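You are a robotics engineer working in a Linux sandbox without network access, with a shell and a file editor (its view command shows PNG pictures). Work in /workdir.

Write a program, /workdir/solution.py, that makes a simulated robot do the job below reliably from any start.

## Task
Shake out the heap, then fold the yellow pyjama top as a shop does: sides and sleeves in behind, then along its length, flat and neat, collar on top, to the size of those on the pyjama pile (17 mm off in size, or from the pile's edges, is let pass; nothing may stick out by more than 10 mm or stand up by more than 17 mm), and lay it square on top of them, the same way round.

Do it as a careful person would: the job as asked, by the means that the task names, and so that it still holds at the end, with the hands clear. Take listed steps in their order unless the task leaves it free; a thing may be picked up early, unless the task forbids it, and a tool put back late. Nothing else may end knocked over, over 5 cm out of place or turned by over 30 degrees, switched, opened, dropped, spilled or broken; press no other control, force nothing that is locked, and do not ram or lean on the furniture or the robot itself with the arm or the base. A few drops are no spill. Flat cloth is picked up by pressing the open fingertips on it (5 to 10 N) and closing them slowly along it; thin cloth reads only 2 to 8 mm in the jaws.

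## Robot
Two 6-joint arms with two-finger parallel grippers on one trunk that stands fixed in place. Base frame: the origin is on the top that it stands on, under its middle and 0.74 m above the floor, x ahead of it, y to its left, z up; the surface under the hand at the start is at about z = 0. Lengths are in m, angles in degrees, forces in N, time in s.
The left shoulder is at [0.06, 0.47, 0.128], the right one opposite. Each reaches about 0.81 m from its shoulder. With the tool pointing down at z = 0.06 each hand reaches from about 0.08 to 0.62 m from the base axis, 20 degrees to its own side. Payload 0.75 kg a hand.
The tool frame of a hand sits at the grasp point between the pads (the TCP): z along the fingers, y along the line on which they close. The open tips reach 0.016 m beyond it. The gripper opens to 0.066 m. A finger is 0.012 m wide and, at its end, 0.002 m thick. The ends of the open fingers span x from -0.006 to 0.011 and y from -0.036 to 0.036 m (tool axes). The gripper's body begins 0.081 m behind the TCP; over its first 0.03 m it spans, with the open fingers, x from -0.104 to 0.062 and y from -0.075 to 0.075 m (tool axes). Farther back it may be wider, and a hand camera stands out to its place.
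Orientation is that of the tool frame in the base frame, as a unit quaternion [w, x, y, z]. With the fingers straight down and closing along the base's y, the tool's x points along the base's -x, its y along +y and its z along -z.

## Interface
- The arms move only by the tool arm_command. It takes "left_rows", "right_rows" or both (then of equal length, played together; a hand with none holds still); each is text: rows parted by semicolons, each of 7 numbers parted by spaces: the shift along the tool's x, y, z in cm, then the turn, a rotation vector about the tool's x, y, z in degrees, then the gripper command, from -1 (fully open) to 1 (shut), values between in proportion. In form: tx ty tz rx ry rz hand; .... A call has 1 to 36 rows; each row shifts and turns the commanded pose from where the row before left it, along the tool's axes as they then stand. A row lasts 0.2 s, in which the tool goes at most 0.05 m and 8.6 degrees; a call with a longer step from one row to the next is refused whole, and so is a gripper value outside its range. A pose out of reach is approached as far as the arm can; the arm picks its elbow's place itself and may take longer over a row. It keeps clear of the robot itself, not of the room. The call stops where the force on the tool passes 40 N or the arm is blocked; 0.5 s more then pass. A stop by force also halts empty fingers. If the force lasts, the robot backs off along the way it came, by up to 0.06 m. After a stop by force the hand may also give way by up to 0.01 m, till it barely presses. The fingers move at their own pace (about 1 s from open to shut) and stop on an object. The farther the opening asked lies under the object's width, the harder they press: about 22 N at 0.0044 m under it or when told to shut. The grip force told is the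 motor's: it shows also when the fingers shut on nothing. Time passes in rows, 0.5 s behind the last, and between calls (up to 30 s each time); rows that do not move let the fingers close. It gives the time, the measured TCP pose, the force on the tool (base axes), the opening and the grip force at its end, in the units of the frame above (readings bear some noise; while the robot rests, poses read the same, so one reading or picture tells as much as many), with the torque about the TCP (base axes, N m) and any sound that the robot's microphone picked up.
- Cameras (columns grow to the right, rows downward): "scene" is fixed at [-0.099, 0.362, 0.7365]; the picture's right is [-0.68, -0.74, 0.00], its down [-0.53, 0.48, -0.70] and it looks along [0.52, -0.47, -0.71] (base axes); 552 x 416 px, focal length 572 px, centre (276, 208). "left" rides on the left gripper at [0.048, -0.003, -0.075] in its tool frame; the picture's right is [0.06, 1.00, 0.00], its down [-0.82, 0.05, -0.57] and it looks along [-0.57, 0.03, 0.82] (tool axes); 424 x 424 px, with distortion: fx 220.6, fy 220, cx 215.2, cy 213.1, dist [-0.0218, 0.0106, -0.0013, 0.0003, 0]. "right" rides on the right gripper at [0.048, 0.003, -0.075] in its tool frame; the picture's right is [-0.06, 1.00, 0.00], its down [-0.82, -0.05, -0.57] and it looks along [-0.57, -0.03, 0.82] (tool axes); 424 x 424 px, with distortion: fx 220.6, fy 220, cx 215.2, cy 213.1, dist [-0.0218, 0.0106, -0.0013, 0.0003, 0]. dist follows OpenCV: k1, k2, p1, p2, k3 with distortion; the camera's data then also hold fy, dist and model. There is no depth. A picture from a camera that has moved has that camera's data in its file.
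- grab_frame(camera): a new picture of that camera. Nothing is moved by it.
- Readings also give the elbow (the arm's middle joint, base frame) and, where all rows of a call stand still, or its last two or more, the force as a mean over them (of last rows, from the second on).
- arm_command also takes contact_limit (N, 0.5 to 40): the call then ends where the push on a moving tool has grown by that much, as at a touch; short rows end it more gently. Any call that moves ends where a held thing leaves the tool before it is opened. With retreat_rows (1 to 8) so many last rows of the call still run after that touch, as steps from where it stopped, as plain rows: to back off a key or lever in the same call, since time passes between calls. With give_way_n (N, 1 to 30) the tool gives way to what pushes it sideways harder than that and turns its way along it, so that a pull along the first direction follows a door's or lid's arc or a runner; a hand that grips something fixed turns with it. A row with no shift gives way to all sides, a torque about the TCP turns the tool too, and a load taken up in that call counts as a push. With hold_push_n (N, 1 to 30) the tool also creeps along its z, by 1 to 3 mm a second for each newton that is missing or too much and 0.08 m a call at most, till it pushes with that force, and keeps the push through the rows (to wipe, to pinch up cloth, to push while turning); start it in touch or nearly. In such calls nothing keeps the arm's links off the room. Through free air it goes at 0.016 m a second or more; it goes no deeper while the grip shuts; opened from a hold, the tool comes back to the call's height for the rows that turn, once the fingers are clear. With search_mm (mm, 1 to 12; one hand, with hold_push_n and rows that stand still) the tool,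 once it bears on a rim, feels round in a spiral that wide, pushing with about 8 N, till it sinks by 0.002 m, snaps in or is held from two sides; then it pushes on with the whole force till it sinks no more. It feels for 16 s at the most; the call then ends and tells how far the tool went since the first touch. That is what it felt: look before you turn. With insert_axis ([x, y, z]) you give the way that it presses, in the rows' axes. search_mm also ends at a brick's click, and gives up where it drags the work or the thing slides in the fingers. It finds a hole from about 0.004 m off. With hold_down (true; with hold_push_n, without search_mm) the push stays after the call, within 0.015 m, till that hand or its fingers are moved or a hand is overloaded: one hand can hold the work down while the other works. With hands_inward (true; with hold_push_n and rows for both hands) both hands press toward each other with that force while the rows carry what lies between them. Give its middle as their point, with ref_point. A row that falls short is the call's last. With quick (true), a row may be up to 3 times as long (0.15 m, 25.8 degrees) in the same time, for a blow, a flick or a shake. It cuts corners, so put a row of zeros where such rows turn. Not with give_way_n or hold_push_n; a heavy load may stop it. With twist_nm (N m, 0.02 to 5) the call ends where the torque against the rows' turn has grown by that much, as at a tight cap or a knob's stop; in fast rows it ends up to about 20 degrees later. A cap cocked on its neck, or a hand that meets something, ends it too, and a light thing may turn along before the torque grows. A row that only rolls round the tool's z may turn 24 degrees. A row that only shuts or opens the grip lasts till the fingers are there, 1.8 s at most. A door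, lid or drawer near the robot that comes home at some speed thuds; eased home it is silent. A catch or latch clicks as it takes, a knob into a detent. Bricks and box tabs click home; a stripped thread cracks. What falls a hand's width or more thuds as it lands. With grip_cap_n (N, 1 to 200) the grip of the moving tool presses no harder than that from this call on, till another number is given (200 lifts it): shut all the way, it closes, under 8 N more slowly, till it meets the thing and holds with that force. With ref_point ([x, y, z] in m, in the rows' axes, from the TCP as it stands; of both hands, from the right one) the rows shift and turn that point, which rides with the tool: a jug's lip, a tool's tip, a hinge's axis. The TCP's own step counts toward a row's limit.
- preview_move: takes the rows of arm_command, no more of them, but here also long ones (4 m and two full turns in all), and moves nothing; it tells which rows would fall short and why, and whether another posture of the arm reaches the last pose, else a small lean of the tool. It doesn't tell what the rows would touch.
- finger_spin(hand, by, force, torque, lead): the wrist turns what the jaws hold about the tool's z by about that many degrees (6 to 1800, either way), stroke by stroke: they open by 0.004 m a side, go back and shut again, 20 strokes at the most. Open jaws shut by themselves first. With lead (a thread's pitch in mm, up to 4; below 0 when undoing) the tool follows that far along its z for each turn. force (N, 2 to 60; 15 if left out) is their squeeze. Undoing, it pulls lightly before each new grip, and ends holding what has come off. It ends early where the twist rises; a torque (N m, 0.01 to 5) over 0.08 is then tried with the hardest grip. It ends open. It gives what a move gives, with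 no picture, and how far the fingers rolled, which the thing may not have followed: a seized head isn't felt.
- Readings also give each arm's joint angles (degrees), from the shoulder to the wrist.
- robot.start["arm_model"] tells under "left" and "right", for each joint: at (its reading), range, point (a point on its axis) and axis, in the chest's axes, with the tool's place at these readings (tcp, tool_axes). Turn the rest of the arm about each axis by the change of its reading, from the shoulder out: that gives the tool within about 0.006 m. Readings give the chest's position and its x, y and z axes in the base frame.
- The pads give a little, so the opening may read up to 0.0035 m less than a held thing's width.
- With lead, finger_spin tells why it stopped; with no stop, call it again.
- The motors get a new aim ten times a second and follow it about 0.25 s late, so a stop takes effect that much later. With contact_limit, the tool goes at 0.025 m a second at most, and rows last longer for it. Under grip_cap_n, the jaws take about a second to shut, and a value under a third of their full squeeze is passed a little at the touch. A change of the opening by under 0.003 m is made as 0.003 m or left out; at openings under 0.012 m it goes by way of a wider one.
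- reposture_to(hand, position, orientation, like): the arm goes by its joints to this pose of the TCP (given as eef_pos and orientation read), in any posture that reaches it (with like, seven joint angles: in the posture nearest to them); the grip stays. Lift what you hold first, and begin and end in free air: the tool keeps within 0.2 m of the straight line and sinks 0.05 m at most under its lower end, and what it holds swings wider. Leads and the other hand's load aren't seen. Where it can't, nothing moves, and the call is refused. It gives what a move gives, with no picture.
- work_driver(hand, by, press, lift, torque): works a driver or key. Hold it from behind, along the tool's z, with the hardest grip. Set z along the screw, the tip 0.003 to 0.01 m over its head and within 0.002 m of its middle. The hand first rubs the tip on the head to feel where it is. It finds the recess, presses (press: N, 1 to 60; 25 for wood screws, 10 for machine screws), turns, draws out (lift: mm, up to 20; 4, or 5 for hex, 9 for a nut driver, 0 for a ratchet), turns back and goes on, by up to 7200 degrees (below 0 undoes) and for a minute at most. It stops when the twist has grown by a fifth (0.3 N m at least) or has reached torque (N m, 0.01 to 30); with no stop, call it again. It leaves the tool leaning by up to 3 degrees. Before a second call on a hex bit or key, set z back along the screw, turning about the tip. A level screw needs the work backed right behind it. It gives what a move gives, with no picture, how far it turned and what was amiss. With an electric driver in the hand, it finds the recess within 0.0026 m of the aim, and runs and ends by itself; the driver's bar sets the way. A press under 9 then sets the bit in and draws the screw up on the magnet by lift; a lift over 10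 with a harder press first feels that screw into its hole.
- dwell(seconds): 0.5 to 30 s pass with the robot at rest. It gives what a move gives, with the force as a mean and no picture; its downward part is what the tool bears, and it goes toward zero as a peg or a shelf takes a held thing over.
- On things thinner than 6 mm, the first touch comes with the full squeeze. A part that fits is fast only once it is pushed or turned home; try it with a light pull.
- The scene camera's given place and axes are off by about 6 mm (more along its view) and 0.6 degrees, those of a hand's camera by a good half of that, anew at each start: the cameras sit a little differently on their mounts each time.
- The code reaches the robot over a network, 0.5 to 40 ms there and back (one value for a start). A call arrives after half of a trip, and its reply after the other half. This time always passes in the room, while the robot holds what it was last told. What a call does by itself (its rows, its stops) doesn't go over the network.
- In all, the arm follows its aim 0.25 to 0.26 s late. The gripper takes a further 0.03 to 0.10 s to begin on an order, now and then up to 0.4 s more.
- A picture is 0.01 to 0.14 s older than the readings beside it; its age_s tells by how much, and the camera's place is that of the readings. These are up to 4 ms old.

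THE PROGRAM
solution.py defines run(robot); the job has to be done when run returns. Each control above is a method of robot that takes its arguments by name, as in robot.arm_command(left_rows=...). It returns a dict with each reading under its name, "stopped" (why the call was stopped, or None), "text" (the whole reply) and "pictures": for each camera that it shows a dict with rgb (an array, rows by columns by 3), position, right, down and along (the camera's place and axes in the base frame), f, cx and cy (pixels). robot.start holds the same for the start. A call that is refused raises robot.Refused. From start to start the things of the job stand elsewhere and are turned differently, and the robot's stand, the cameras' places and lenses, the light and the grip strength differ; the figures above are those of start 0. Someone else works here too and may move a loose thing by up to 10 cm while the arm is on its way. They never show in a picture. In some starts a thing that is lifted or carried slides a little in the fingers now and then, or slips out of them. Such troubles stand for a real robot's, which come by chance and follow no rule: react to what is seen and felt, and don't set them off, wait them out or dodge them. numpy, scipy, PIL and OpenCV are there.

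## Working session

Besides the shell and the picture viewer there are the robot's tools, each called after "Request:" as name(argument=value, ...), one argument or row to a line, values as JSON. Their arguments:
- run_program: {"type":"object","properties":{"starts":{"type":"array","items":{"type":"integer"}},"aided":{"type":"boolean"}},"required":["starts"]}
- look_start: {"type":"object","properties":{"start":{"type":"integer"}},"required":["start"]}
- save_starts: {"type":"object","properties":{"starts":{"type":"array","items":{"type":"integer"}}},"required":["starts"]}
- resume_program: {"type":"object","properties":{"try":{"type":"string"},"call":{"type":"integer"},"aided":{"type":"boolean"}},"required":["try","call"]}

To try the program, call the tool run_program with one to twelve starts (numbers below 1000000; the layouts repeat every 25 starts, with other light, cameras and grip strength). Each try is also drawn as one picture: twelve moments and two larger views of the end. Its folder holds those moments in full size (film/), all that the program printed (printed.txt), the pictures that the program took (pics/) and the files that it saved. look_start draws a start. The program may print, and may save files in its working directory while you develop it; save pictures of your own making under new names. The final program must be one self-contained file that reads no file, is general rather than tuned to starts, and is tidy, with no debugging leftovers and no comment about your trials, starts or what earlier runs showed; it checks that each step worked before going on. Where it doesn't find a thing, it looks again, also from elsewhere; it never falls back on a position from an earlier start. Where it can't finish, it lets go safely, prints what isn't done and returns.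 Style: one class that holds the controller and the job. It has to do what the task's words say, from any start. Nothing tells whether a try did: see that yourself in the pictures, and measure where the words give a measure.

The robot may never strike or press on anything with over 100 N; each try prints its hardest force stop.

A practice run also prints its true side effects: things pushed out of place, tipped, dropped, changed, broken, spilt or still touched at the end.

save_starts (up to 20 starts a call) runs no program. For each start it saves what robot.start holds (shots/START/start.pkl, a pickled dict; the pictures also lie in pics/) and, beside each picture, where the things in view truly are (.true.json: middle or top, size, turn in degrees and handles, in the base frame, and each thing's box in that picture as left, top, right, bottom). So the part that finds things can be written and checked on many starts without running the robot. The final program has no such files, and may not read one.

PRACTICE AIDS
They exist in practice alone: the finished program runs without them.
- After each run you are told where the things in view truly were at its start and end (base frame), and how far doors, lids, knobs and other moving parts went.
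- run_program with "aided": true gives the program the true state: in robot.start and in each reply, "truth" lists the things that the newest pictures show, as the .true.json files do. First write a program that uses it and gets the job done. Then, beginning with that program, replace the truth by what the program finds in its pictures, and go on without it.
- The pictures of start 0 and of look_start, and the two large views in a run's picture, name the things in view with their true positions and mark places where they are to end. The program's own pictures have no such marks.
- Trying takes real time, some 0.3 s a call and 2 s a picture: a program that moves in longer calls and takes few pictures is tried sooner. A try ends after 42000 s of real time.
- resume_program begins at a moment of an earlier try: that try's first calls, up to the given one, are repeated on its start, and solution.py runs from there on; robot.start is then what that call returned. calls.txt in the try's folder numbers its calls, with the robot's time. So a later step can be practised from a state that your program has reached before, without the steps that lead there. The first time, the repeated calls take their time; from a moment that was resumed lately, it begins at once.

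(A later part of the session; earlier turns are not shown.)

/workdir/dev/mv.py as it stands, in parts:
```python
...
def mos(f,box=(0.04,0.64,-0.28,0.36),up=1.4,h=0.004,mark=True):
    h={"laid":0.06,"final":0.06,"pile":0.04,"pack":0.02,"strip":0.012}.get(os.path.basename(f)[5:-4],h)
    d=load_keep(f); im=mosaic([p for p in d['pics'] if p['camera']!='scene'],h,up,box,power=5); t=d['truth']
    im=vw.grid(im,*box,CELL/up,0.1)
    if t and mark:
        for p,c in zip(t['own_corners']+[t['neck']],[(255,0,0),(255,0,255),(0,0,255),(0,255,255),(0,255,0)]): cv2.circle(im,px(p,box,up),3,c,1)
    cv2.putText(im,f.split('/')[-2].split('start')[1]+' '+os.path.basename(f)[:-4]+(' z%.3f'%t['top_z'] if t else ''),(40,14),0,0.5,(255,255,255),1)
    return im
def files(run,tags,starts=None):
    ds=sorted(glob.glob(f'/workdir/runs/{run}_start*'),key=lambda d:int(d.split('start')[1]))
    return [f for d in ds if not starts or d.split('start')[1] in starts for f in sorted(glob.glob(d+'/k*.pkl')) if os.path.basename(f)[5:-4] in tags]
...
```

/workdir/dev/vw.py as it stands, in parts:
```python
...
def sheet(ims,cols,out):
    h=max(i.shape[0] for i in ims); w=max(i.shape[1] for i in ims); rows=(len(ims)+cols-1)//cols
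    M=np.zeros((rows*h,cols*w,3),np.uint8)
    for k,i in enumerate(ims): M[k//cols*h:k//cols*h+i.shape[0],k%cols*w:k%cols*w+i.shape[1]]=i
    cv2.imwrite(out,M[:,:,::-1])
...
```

View /workdir/pics/v.png

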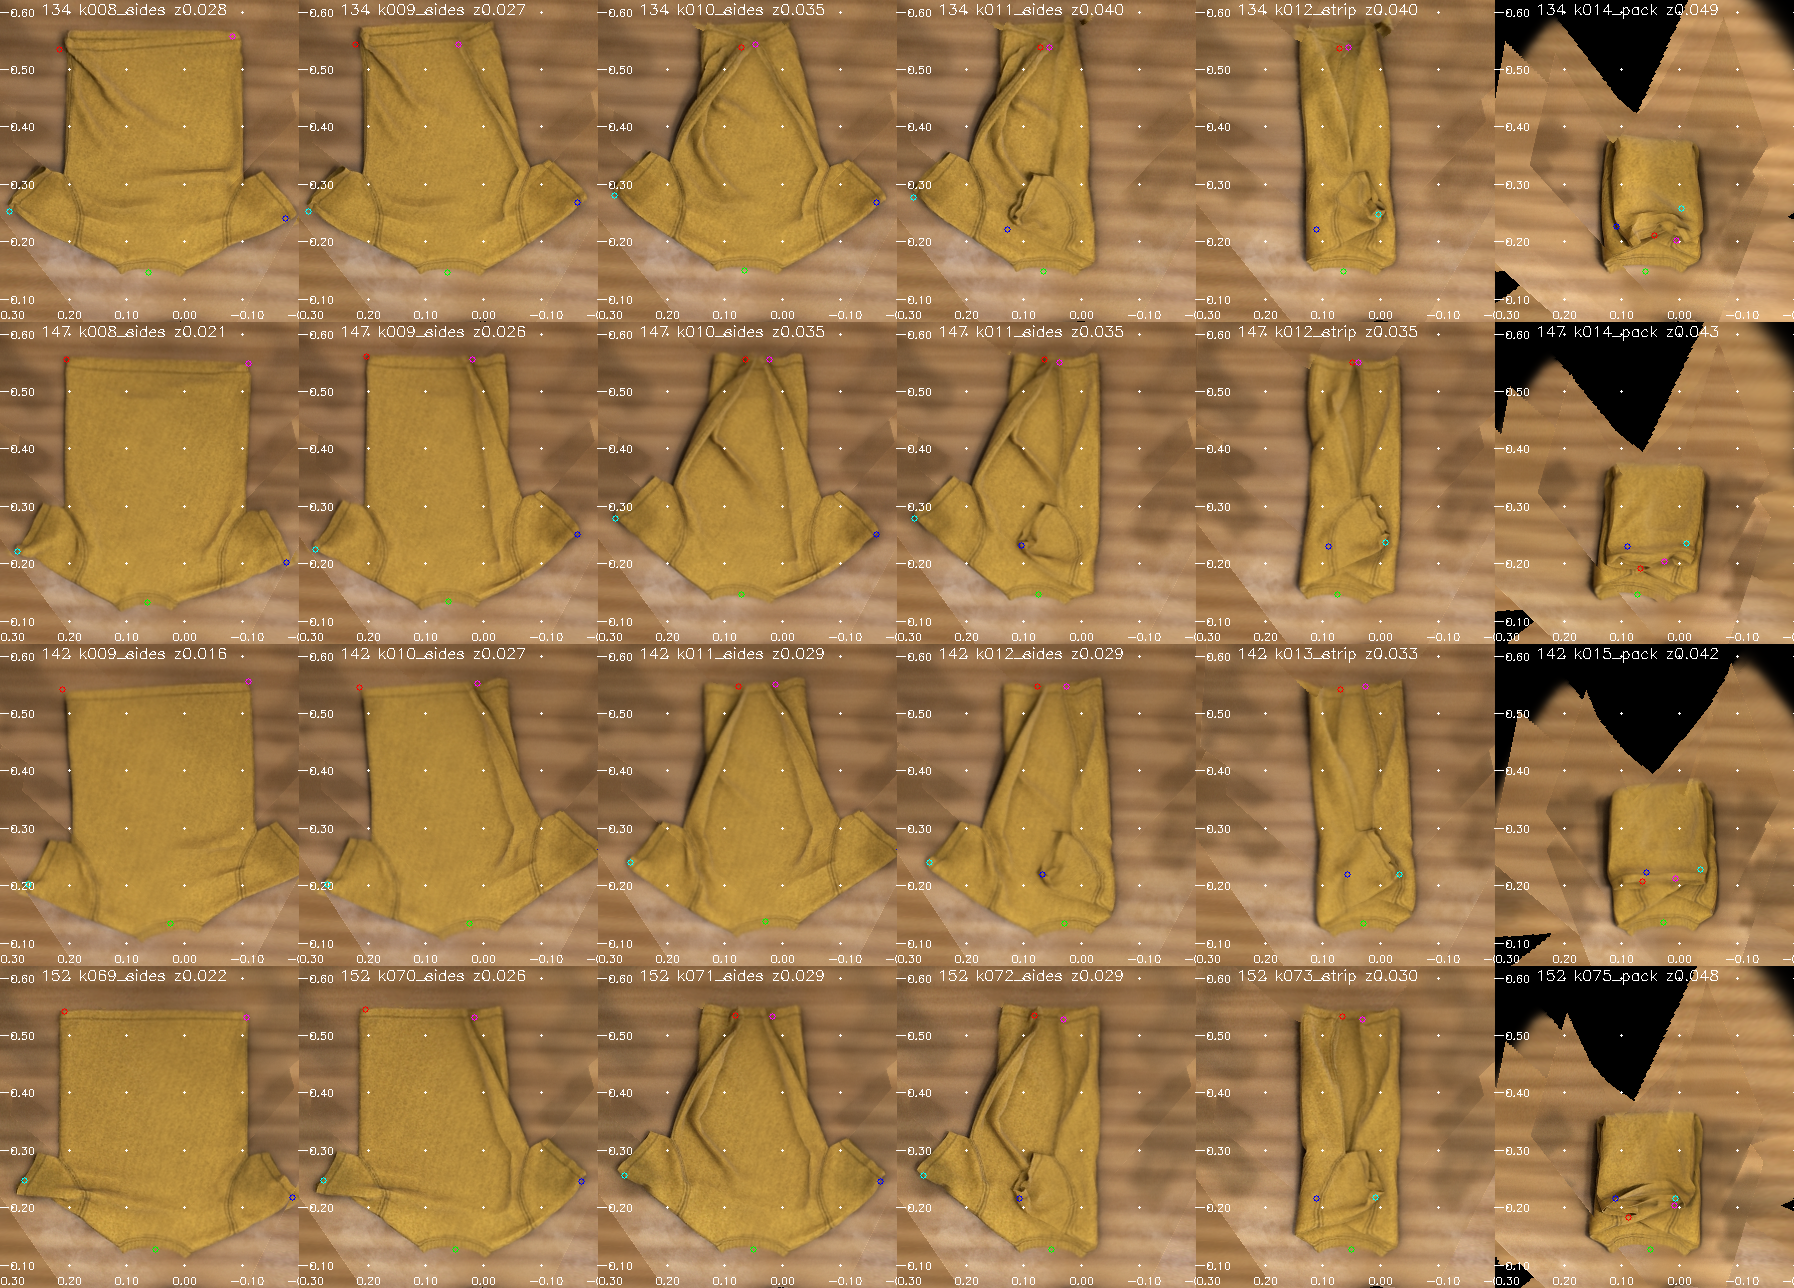

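```bash
cd /workdir; cat > dev/at.py <<'EOF'
"""at.py runs: one line per attempt"""
import sys,glob,re
num=lambda l,k:float(re.search(r"'%s': (-?[0-9.]+)"%k,l).group(1))
for run in sys.argv[1].split(','):
  for d in sorted(glob.glob(f'/workdir/runs/{run}_start*')):
    L=open(d+'/log.txt').read().split('\n'); top=None; row=None; rows=[]; prev=''
    for i,l in enumerate(L):
        if 'SEE_TOP {' in l: top=l
        if 'KEEP' in l and ' sides ' in l and top:
            row=dict(s='%s %s top w%3d L%3d f%.2f'%(run,d.split('start')[1],1e3*num(top,'width'),1e3*num(top,'length'),num(top,'fit')),g=[],o=[],r='')
            m=re.search(r"'top_z': ([0-9.]+)",l); row['s']+=' z%2d'%(1e3*float(m.group(1))) if m else ''
            rows.append(row); top=None
        if not row: continue
        if 'KEEP' in l and ' strip ' in l and 'strip' not in row and 'SQUARE_END {' in L[i+1]: row['strip']='w%3d L%3d'%(1e3*num(L[i+1],'width'),1e3*num(L[i+1],'length'))
        if 'SEE_PACK {' in l and 'hem_width' in l: row['pack']='w%3d L%3d hw%3d'%(1e3*num(l,'width'),1e3*num(l,'length'),1e3*num(l,'hem_width'))
        if 'PINCH lay_on' in l: row['g'].append('%.1f'%(1e3*float(l.split()[-1])))
        if 'OVERHANGS' in l: prev=l+L[i+1]
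        if 'FAULT_OF' in l:
            v=[round(1e3*float(x)) for x in re.findall(r'-?[0-9]+\.[0-9]*',prev.split('OVERHANGS')[1])]; row['o']=v+[v[0]+v[1],v[2]+v[3]]; row['r']=l.split('FAULT_OF')[1][-22:]
        if 'PRINT' in l and ('over.' in l or 'anew' in l or 'failed' in l) and not row['r']: row['r']=l.split('PRINT')[1][-60:]
    for r in rows: print(r['s'],'| strip',r.get('strip'),'| pack',r.get('pack'),'| g',*r['g'],'|',r['o'],r['r'])
EOF
python3 dev/at.py 028,029,030,031
```

```text
028 100 top w323 L435 f1.00 z21 | strip w162 L438 | pack w169 L239 hw167 | g 7.5 8.1 | [-13, 14, -2, -2, 1, -4]  None
028 102 top w321 L437 f0.99 z24 | strip w168 L433 | pack w181 L244 hw158 | g 6.2 8.9 | [-14, 4, 1, 11, -10, 12]  None
028 103 top w327 L440 f1.00 z20 | strip w166 L436 | pack w175 L241 hw170 | g 6.8 8.4 | [-14, -1, 6, 13, -15, 19] ome to the pile's size
028 104 top w331 L442 f1.00 z23 | strip w172 L438 | pack w179 L250 hw174 | g 5.9 7.7 | [-10, 4, 1, 0, -6, 1]  None
028 105 top w308 L450 f0.95 z17 | strip w170 L449 | pack w187 L267 hw191 | g 7.4 7.0 | [-3, -9, 16, 24, -12, 40] ome to the pile's size
028 107 top w329 L428 f1.00 z17 | strip w164 L427 | pack w177 L242 hw162 | g 6.4 7.0 | [-8, 6, 0, 6, -2, 6]  None
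028 108 top w317 L434 f0.99 z20 | strip w166 L434 | pack w179 L240 hw156 | g 7.3 7.3 | [-14, 12, 1, 3, -2, 4]  None
028 111 top w315 L447 f0.99 z28 | strip w167 L443 | pack w175 L240 hw155 | g 7.0 7.8 | [-5, 5, 19, -5, 0, 14] lie square on the pile
028 111 top w313 L424 f0.99 z15 | strip w169 L438 | pack w177 L258 hw162 | g 7.8 8.6 | [] 
028 114 top w327 L441 f1.00 z31 | strip w167 L436 | pack w180 L231 hw166 | g 6.8 7.7 | [-15, -2, 0, -1, -17, -1] ome to the pile's size
028 115 top w325 L441 f1.00 z17 | strip w163 L431 | pack w175 L246 hw166 | g 7.8 8.4 | [-13, 7, 7, 14, -6, 21] ome to the pile's size
028 120 top w326 L438 f1.00 z26 | strip w167 L437 | pack w184 L248 hw162 | g 6.9 7.9 | [-7, 2, -5, 7, -5, 2]  None
028 120 top w326 L434 f0.99 z20 | strip w175 L434 | pack None | g | [] 
028 123 top w322 L438 f1.00 z21 | strip w165 L434 | pack w178 L241 hw164 | g 8.3 7.5 | [-20, 11, 3, -4, -9, -1] lie square on the pile
029 126 top w323 L437 f0.99 z15 | strip w166 L438 | pack w178 L248 hw150 | g 6.0 8.5 | [-9, -8, -4, 11, -17, 7] ome to the pile's size
029 131 top w328 L438 f1.00 z23 | strip w160 L438 | pack w175 L244 hw152 | g 7.3 8.0 | [-1, -7, -8, 13, -8, 5]  None
029 131 top w327 L434 f1.00 z15 | strip w172 L433 | pack w184 L245 hw178 | g 7.0 7.3 | [] 
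029 134 top w316 L440 f0.99 z25 | strip w149 L437 | pack w166 L239 hw130 | g 7.2 8.3 | [3, -9, -3, -2, -6, -5]  None
029 134 top w322 L428 f1.00 z21 | strip w162 L434 | pack w173 L241 hw153 | g 4.3 7.9 | [] 
029 135 top w324 L424 f0.99 z21 | strip w168 L433 | pack w178 L245 hw160 | g 7.7 7.5 | [10, -14, 2, 11, -4, 13]  None
029 135 top w326 L431 f1.00 z14 | strip w165 L435 | pack w175 L239 hw158 | g 8.0 7.3 | [] 
029 137 top w325 L437 f1.00 z15 | strip w169 L439 | pack w180 L249 hw162 | g 6.5 7.1 | [8, -2, 8, 5, 6, 13]  None
029 137 top w325 L434 f1.00 z13 | strip w178 L438 | pack w189 L248 hw173 | g 8.1 7.7 | [10, -1, -8, 25, 9, 17] ome to the pile's size
029 138 top w320 L435 f0.99 z15 | strip w175 L438 | pack w184 L242 hw171 | g 7.1 7.7 | [-5, -14, 11, 11, -19, 22] ome to the pile's size
029 138 top w318 L438 f0.97 z27 | strip w172 L436 | pack w186 L248 hw162 | g 8.1 8.7 | [-4, 2, 7, 8, -2, 15]  None
029 141 top w325 L442 f1.00 z29 | strip w163 L440 | pack w175 L244 hw155 | g 6.8 7.2 | [-2, -6, 0, 9, -8, 9]  None
029 143 top w324 L436 f1.00 z19 | strip w165 L433 | pack w177 L244 hw164 | g 6.6 6.1 | [5, -9, 0, 5, -4, 5]  None
029 143 top w324 L440 f1.00 z19 | strip w166 L429 | pack w178 L243 hw163 | g 7.5 7.5 | [2, -6, 0, 4, -4, 4]  None
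029 144 top w326 L439 f1.00 z15 | strip w160 L436 | pack w175 L237 hw146 | g 6.9 7.6 | [9, -4, 0, 5, 5, 5]  None
029 144 top w322 L430 f1.00 z17 | strip w161 L426 | pack w176 L241 hw151 | g 7.6 8.4 | [] 
029 146 top w311 L423 f0.99 z18 | strip w166 L433 | pack w183 L250 hw150 | g 8.1 7.2 | [] he pile, the top's front does not show: shaking it out anew.
029 146 top w310 L427 f1.00 z18 | strip w177 L433 | pack w186 L259 hw172 | g 6.7 8.1 | [] 
029 147 top w321 L437 f1.00 z22 | strip w165 L424 | pack w182 L231 hw164 | g 3.3 6.7 | [6, -12, 17, -8, -6, 9] lie square on the pile
029 147 top w311 L432 f1.00 z18 | strip None | pack None | g | [] 
030 150 top w328 L442 f1.00 z26 | strip w170 L435 | pack w182 L241 hw163 | g 7.0 7.2 | [-5, 3, 7, -4, -2, 3]  None
030 152 top w326 L442 f1.00 z28 | strip w165 L434 | pack w179 L249 hw150 | g 8.1 8.1 | [-6, -1, -1, -3, -7, -4]  None
030 154 top w326 L442 f1.00 z22 | strip w171 L435 | pack w186 L247 hw169 | g 6.2 6.9 | [-13, 10, 4, 2, -3, 6]  None
030 155 top w318 L443 f0.99 z26 | strip w150 L439 | pack w171 L238 hw128 | g 7.9 6.8 | [11, 14, 24, -14, 25, 10] ome to the pile's size
030 155 top w315 L438 f1.00 z30 | strip w165 L436 | pack w176 L245 hw157 | g 7.7 7.7 | [-1, 7, 3, 8, 6, 11]  None
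030 158 top w320 L441 f0.98 z25 | strip w165 L443 | pack w179 L237 hw148 | g 7.0 7.3 | [-9, 5, 3, 0, -4, 3]  None
030 161 top w318 L432 f0.99 z13 | strip w185 L435 | pack w190 L256 hw180 | g 7.8 6.5 | [10, 8, 41, -14, 18, 27] ome to the pile's size
030 161 top w323 L433 f0.99 z15 | strip w181 L440 | pack w188 L257 hw160 | g 8.2 7.1 | [] 
030 163 top w323 L433 f1.00 z15 | strip w174 L435 | pack w182 L246 hw169 | g 6.5 6.6 | [0, 0, 4, 9, 0, 13]  None
030 165 top w319 L428 f1.00 z14 | strip w179 L439 | pack w187 L252 hw176 | g 6.3 6.7 | [4, 10, 14, 15, 14, 29] ome to the pile's size
030 167 top w321 L437 f1.00 z22 | strip w179 L429 | pack w188 L253 hw172 | g 7.6 6.4 | [13, -8, 12, 1, 5, 13]  None
030 171 top w318 L441 f0.98 z21 | strip w178 L440 | pack w183 L263 hw173 | g 7.3 7.4 | [0, -1, 11, 6, -1, 17] ome to the pile's size
030 171 top w311 L433 f0.98 z15 | strip w178 L443 | pack w183 L261 hw166 | g 6.9 8.3 | [6, -3, 14, 17, 3, 31] ome to the pile's size
030 171 top w310 L428 f0.99 z17 | strip w177 L434 | pack w184 L257 hw162 | g 6.9 7.4 | [8, -3, 27, 7, 5, 34] ome to the pile's size
030 173 top w318 L445 f1.00 z21 | strip w174 L438 | pack w186 L243 hw164 | g 6.5 7.2 | [4, 3, 6, 14, 7, 20] ome to the pile's size
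030 173 top w315 L425 f1.00 z20 | strip w168 L433 | pack w182 L241 hw159 | g 6.5 7.6 | [4, 6, 7, 12, 10, 19] ome to the pile's size
030 173 top w316 L432 f0.97 z20 | strip w168 L434 | pack w185 L248 hw159 | g 3.6 6.5 | [-8, -6, 1, 12, -14, 13] ome to the pile's size
030 174 top w328 L437 f1.00 z25 | strip w168 L433 | pack w180 L248 hw164 | g 5.2 6.8 | [] he pile, the top's front does not show: shaking it out anew.
030 174 top w320 L436 f0.97 z21 | strip w166 L435 | pack w182 L243 hw163 | g 8.0 6.2 | [-9, 6, 6, 0, -3, 6]  None
031 134 top w307 L426 f1.00 z28 | strip w148 L437 | pack w166 L232 hw131 | g 7.3 6.1 | [15, 18, 34, -25, 33, 9] ome to the pile's size
031 138 top w318 L443 f1.00 z19 | strip w162 L445 | pack w167 L249 hw158 | g 7.4 8.1 | [2, 4, -3, 17, 6, 14] lie square on the pile
031 142 top w321 L437 f1.00 z16 | strip w165 L434 | pack w182 L263 hw159 | g 6.3 7.7 | [] p on the pile, the top's front does not show: starting over.
031 146 top w318 L438 f0.99 z25 | strip w169 L441 | pack w178 L250 hw156 | g 6.7 8.1 | [-4, 4, 3, 4, 0, 7]  None
031 147 top w320 L437 f1.00 z21 | strip w159 L426 | pack w171 L242 hw158 | g 6.3 6.7 | [-12, -6, 6, -8, -18, -2] ome to the pile's size
031 152 top w330 L437 f0.99 z22 | strip w176 L435 | pack w184 L247 hw172 | g 7.0 7.0 | [5, -7, 2, 7, -2, 9]  None
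031 152 top w327 L429 f1.00 z22 | strip w169 L429 | pack w177 L252 hw174 | g 4.1 7.6 | []  failed the top's front does not show
031 155 top w318 L441 f1.00 z30 | strip w162 L436 | pack w172 L241 hw155 | g 6.4 7.5 | [-9, 3, 0, 1, -6, 1]  None
031 155 top w316 L439 f0.99 z23 | strip w164 L434 | pack w176 L251 hw165 | g 6.6 5.7 | [8, 13, -6, 2, 21, -4] ome to the pile's size
031 158 top w324 L439 f1.00 z20 | strip w163 L437 | pack w179 L242 hw156 | g 7.3 6.7 | [-4, -4, 3, -4, -8, -1]  None
031 158 top w318 L436 f1.00 z25 | strip w168 L436 | pack w178 L243 hw166 | g 6.7 7.6 | [-1, 3, -2, 5, 2, 3]  None
031 161 top w322 L438 f1.00 z20 | strip w170 L439 | pack w178 L244 hw153 | g 7.8 7.1 | [0, 1, 12, 4, 1, 16]  None
031 165 top w325 L440 f1.00 z28 | strip w173 L441 | pack w178 L249 hw166 | g 7.0 6.5 | [-11, 13, 4, 7, 2, 11]  None
031 171 top w310 L440 f0.96 z22 | strip w165 L439 | pack w167 L247 hw164 | g 6.6 7.8 | [0, 5, 7, 0, 5, 7]  None
031 173 top w318 L433 f1.00 z25 | strip w164 L435 | pack w175 L250 hw156 | g 6.8 7.9 | [7, 0, 1, 7, 7, 8]  None
```

```bash
cd /workdir; cat dev/dw.py; python3 dev/dw.py 031
```

```text
"""dw.py runs: each draw: overhangs before/after (estimated pile), tips' way, true neck/hem/fold shifts"""
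exec(open('/workdir/dev/pf.py').read().split("if __name__=='__main__'")[0])
import re
def tips(line):
    return {h:np.array(x.split(),float) for h,x in re.findall(r' ([lr]) \[([^\]]*)\]',line)}
for run in sys.argv[1].split(','):
  for dd in sorted(glob.glob(f'/workdir/runs/{run}_start*'),key=lambda d:int(d.split('start')[1])):
    s=dd.split('start')[1]; L=open(dd+'/log.txt').read().split('\n')
    keep=lambda xs:[int(x.split('KEEP ')[1].split()[0]) for x in xs if 'KEEP' in x and ' laid ' in x]
    for i in [j for j,x in enumerate(L) if 'PINCH draw_out right' in x and len(tips(L[j+1]))==2]:
        if not keep(L[i:]): continue
        A,B=(load_keep(f'{dd}/k{k:03d}_laid.pkl') for k in (keep(L[:i])[-1],keep(L[i:])[0])); P=B['pile']
        oa,ob=(overhangs(P,seen_from(P,outline(stack_cloth(d,d['pile'])['patch']))) for d in (A,B))
        jl=[j for j in range(i) if 'PINCH draw_out left' in L[j]][-1]
        a={**tips(L[jl-1]),**tips(L[i-1])}; b=tips(L[i+1]); way=[seen_from(P,b[h])[0]-seen_from(P,a[h])[0] for h in 'lr']
        u=lambda d,k:seen_from(P,np.array(d['truth'][k]))
        t='' if not A['truth'] else ' neck '+mm([u(A,'neck')[0],(u(B,'neck')-u(A,'neck'))[0]])+' hem '+mm(u(A,'own_corners')[:2,0])+' d '+mm((u(B,'own_corners')-u(A,'own_corners'))[:2,0])+' cuffs d '+mm((u(B,'own_corners')-u(A,'own_corners'))[2:,0])+' z '+mm([A['truth']['top_z']-.042,B['truth']['top_z']-.042])
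        print(s,mm(oa),'->',mm(ob),'| d',mm((ob-oa)[0]),'way',mm(way),'at',mm([seen_from(P,a[h])[0] for h in 'lr']),'g',L[jl].split()[-1][4:],L[i].split()[-1][4:],t)
134 -49  44  16 -19 ->  -1  26  28 -27 | d  48 -18 way  62  61 at  13   0 g 22 4  neck  48  49 hem -16 -71 d   8  13 cuffs d  57  53 z  42  39
134  -1  26  28 -27 ->  15  18  34 -25 | d  16  -8 way  24  24 at  59  51 g 39 3  neck  97  15 hem  -8 -58 d   2   3 cuffs d  21  19 z  39  45
138 -30  15  -1  16 ->   2   3  -2  18 | d  32 -12 way  34  33 at  31  28 g 53 81  neck  56  21 hem  43  28 d   3  16 cuffs d  23  20 z  39  34
146 -36  15   4  -2 ->  -4   4   3   4 | d  32 -11 way  30  37 at  29  16 g 46 29  neck  15  87 hem  44  30 d   5   3 cuffs d  20  14 z  61  33
147 -50  24  -3  -3 -> -12  -7   6  -8 | d  38 -30 way  51  51 at  17   5 g 44 33  neck  27  65 hem  42  17 d  44  32 cuffs d  43  29 z  70  49
152 -40  18  -4   6 ->   5  -7   2   7 | d  44 -25 way  41  41 at   5  20 g 62 46  neck  33  64 hem  29  13 d  31  26 cuffs d  37  30 z  63  36
155 -44  22  -4   1 ->  -9   3   0   1 | d  36 -19 way  42  45 at  14  14 g 68 26  neck  56  37 hem  31  21 d  21  13 cuffs d  37  25 z  40  34
155 -14  23  -7   2 ->   6  13  -7   3 | d  20 -10 way  30  28 at  41  38 g 35 57  neck  86   3 hem  24  31 d   6  15 cuffs d  22  16 z  40  36
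158 -42  24  -4   2 ->  -4  -4   3  -4 | d  38 -28 way  45  47 at   9  15 g 86 43  neck  42  45 hem  30  26 d  40  31 cuffs d  42  31 z  54  35
158 -31  17  -8  10 ->  -1   3  -2   5 | d  30 -14 way  34  36 at  25  25 g 73 35  neck  70  24 hem  42  33 d  26  20 cuffs d  33  19 z  43  31
161 -28  15  11   6 ->   0   1  12   3 | d  28 -13 way  34  34 at  34  28 g 48 59  neck  68  17 hem  35  41 d   8   0 cuffs d  26  15 z  42  33
165 -51  23   3  11 -> -11  13   4   7 | d  40  -9 way  52  50 at  -1  16 g 23 65  neck  47  49 hem  25  25 d   6   5 cuffs d  39  14 z  51  33
171 -14  14   7   2 ->   0   5   7   0 | d  14  -9 way  22  23 at  35  37 g 5 23  neck  79  21 hem  47  34 d  12   8 cuffs d  18   9 z  45  32
173 -43  15  -7   6 ->   7   0   1   7 | d  50 -15 way  43  44 at  11  19 g 72 43  neck  48  69 hem  47  29 d   2   1 cuffs d  35  23 z  72  34
```

```bash
cd /workdir; ls start0/pics shots | head -40; cat shots/0/pics/*scene*.true.json 2>/dev/null | head -60
```

```text
shots:
0
1
10
11
12
13
14
15
16
17
18
19
2
20
21
22
23
24
3
4
5
6
7
8
9

start0/pics:
000_left.json
000_left.png
000_right.json
000_right.png
000_scene.json
000_scene.png
{"time_s": 0.0, "things": [{"name": "yellow pyjama top", "centre": [0.288, 0.057, 0.032], "corners": [[0.187, 0.108, 0.004], [0.336, -0.06, 0.008], [0.386, 0.013, 0.002], [0.217, 0.157, 0.004]], "top_z": 0.111, "own_corners": [[0.209, 0.053, 0.001], [0.281, 0.062, 0.001], [0.337, -0.041, 0.001], [0.233, 0.134, 0.001]], "lies_open": 0.2, "neck": [0.372, 0.035, 0.005], "box": [193, 252, 309, 394]}, {"name": "folded pyjama top", "centre": [0.374, -0.37, 0.031], "size": [0.189, 0.229, 0.021], "yaw": -88.0, "tilt": 0, "foot_top_z": [0.021, 0.042], "box": [327, 114, 464, 203]}, {"name": "folded pyjama top", "centre": [0.384, -0.365, 0.01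], "size": [0.189, 0.229, 0.021], "yaw": -91.0, "tilt": 0, "foot_top_z": [-0.002, 0.022], "box": [322, 148, 457, 212]}]}
```

View /workdir/runs/031_start165/film.png

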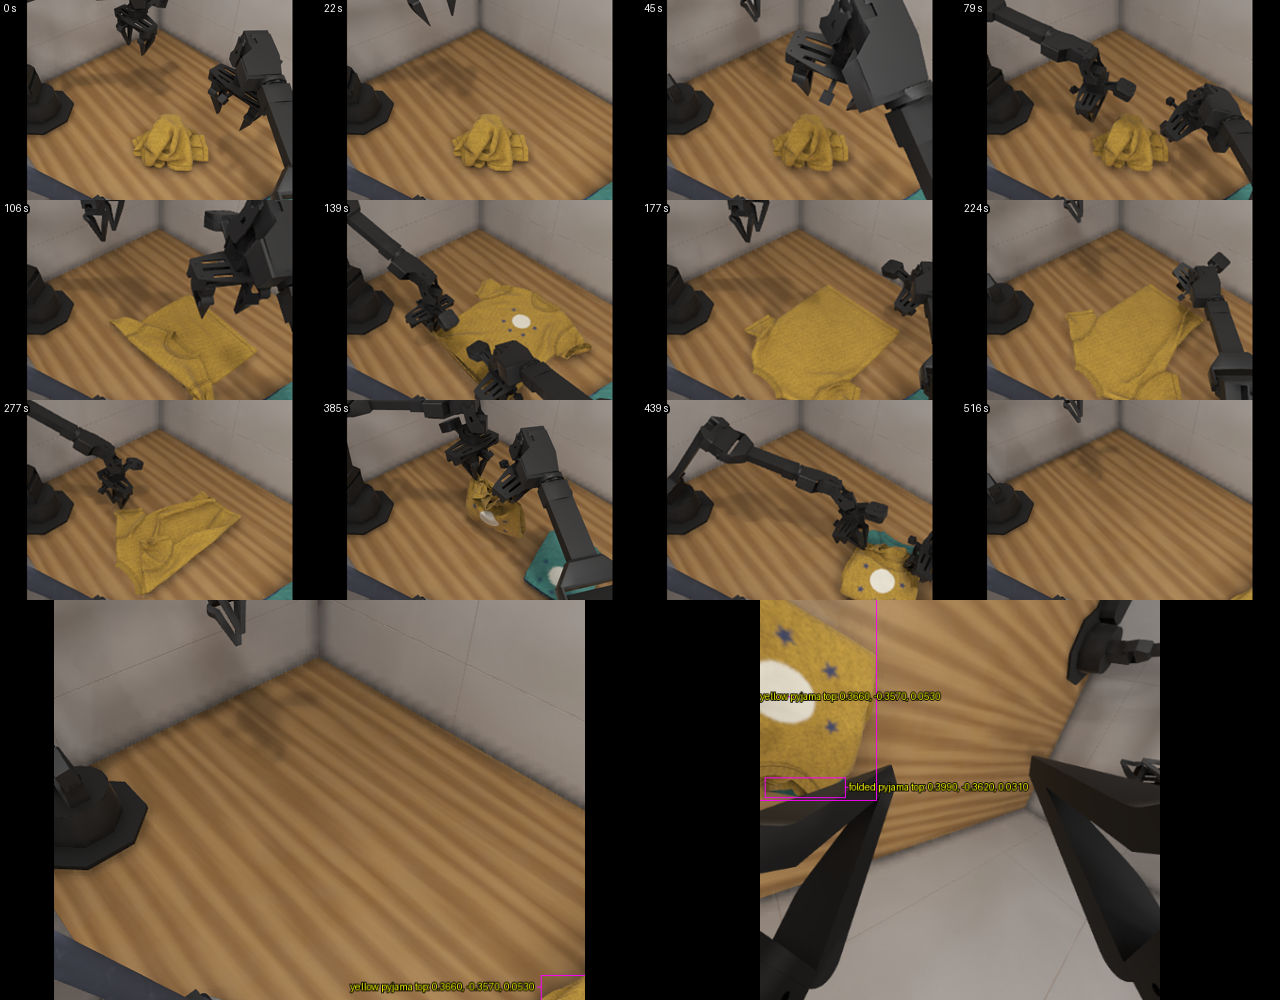

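```bash
cd /workdir; cat > /tmp/rec2.py <<'EOF'
exec(open('/workdir/dev/mv.py').read().split("if __name__")[0])
ims=[]
for s in sys.argv[2].split(','):
    fs=files(sys.argv[1],['tangle','top'],[s]); k=[i for i,f in enumerate(fs) if 'tangle' in f]
    fs=[f for f in fs[k[0]:] if 'top' in f]
    row=[mos(f,(0.02,0.68,-0.26,0.4),up=0.72) for f in fs]
    ims+=row+[np.zeros_like(row[0])]*(-len(row)%8)
vw.sheet(ims,8,'/workdir/pics/v.png')
EOF
cp /tmp/rec2.py dev/; python3 dev/rec2.py 031 134,138
```

```text
(no output)
```

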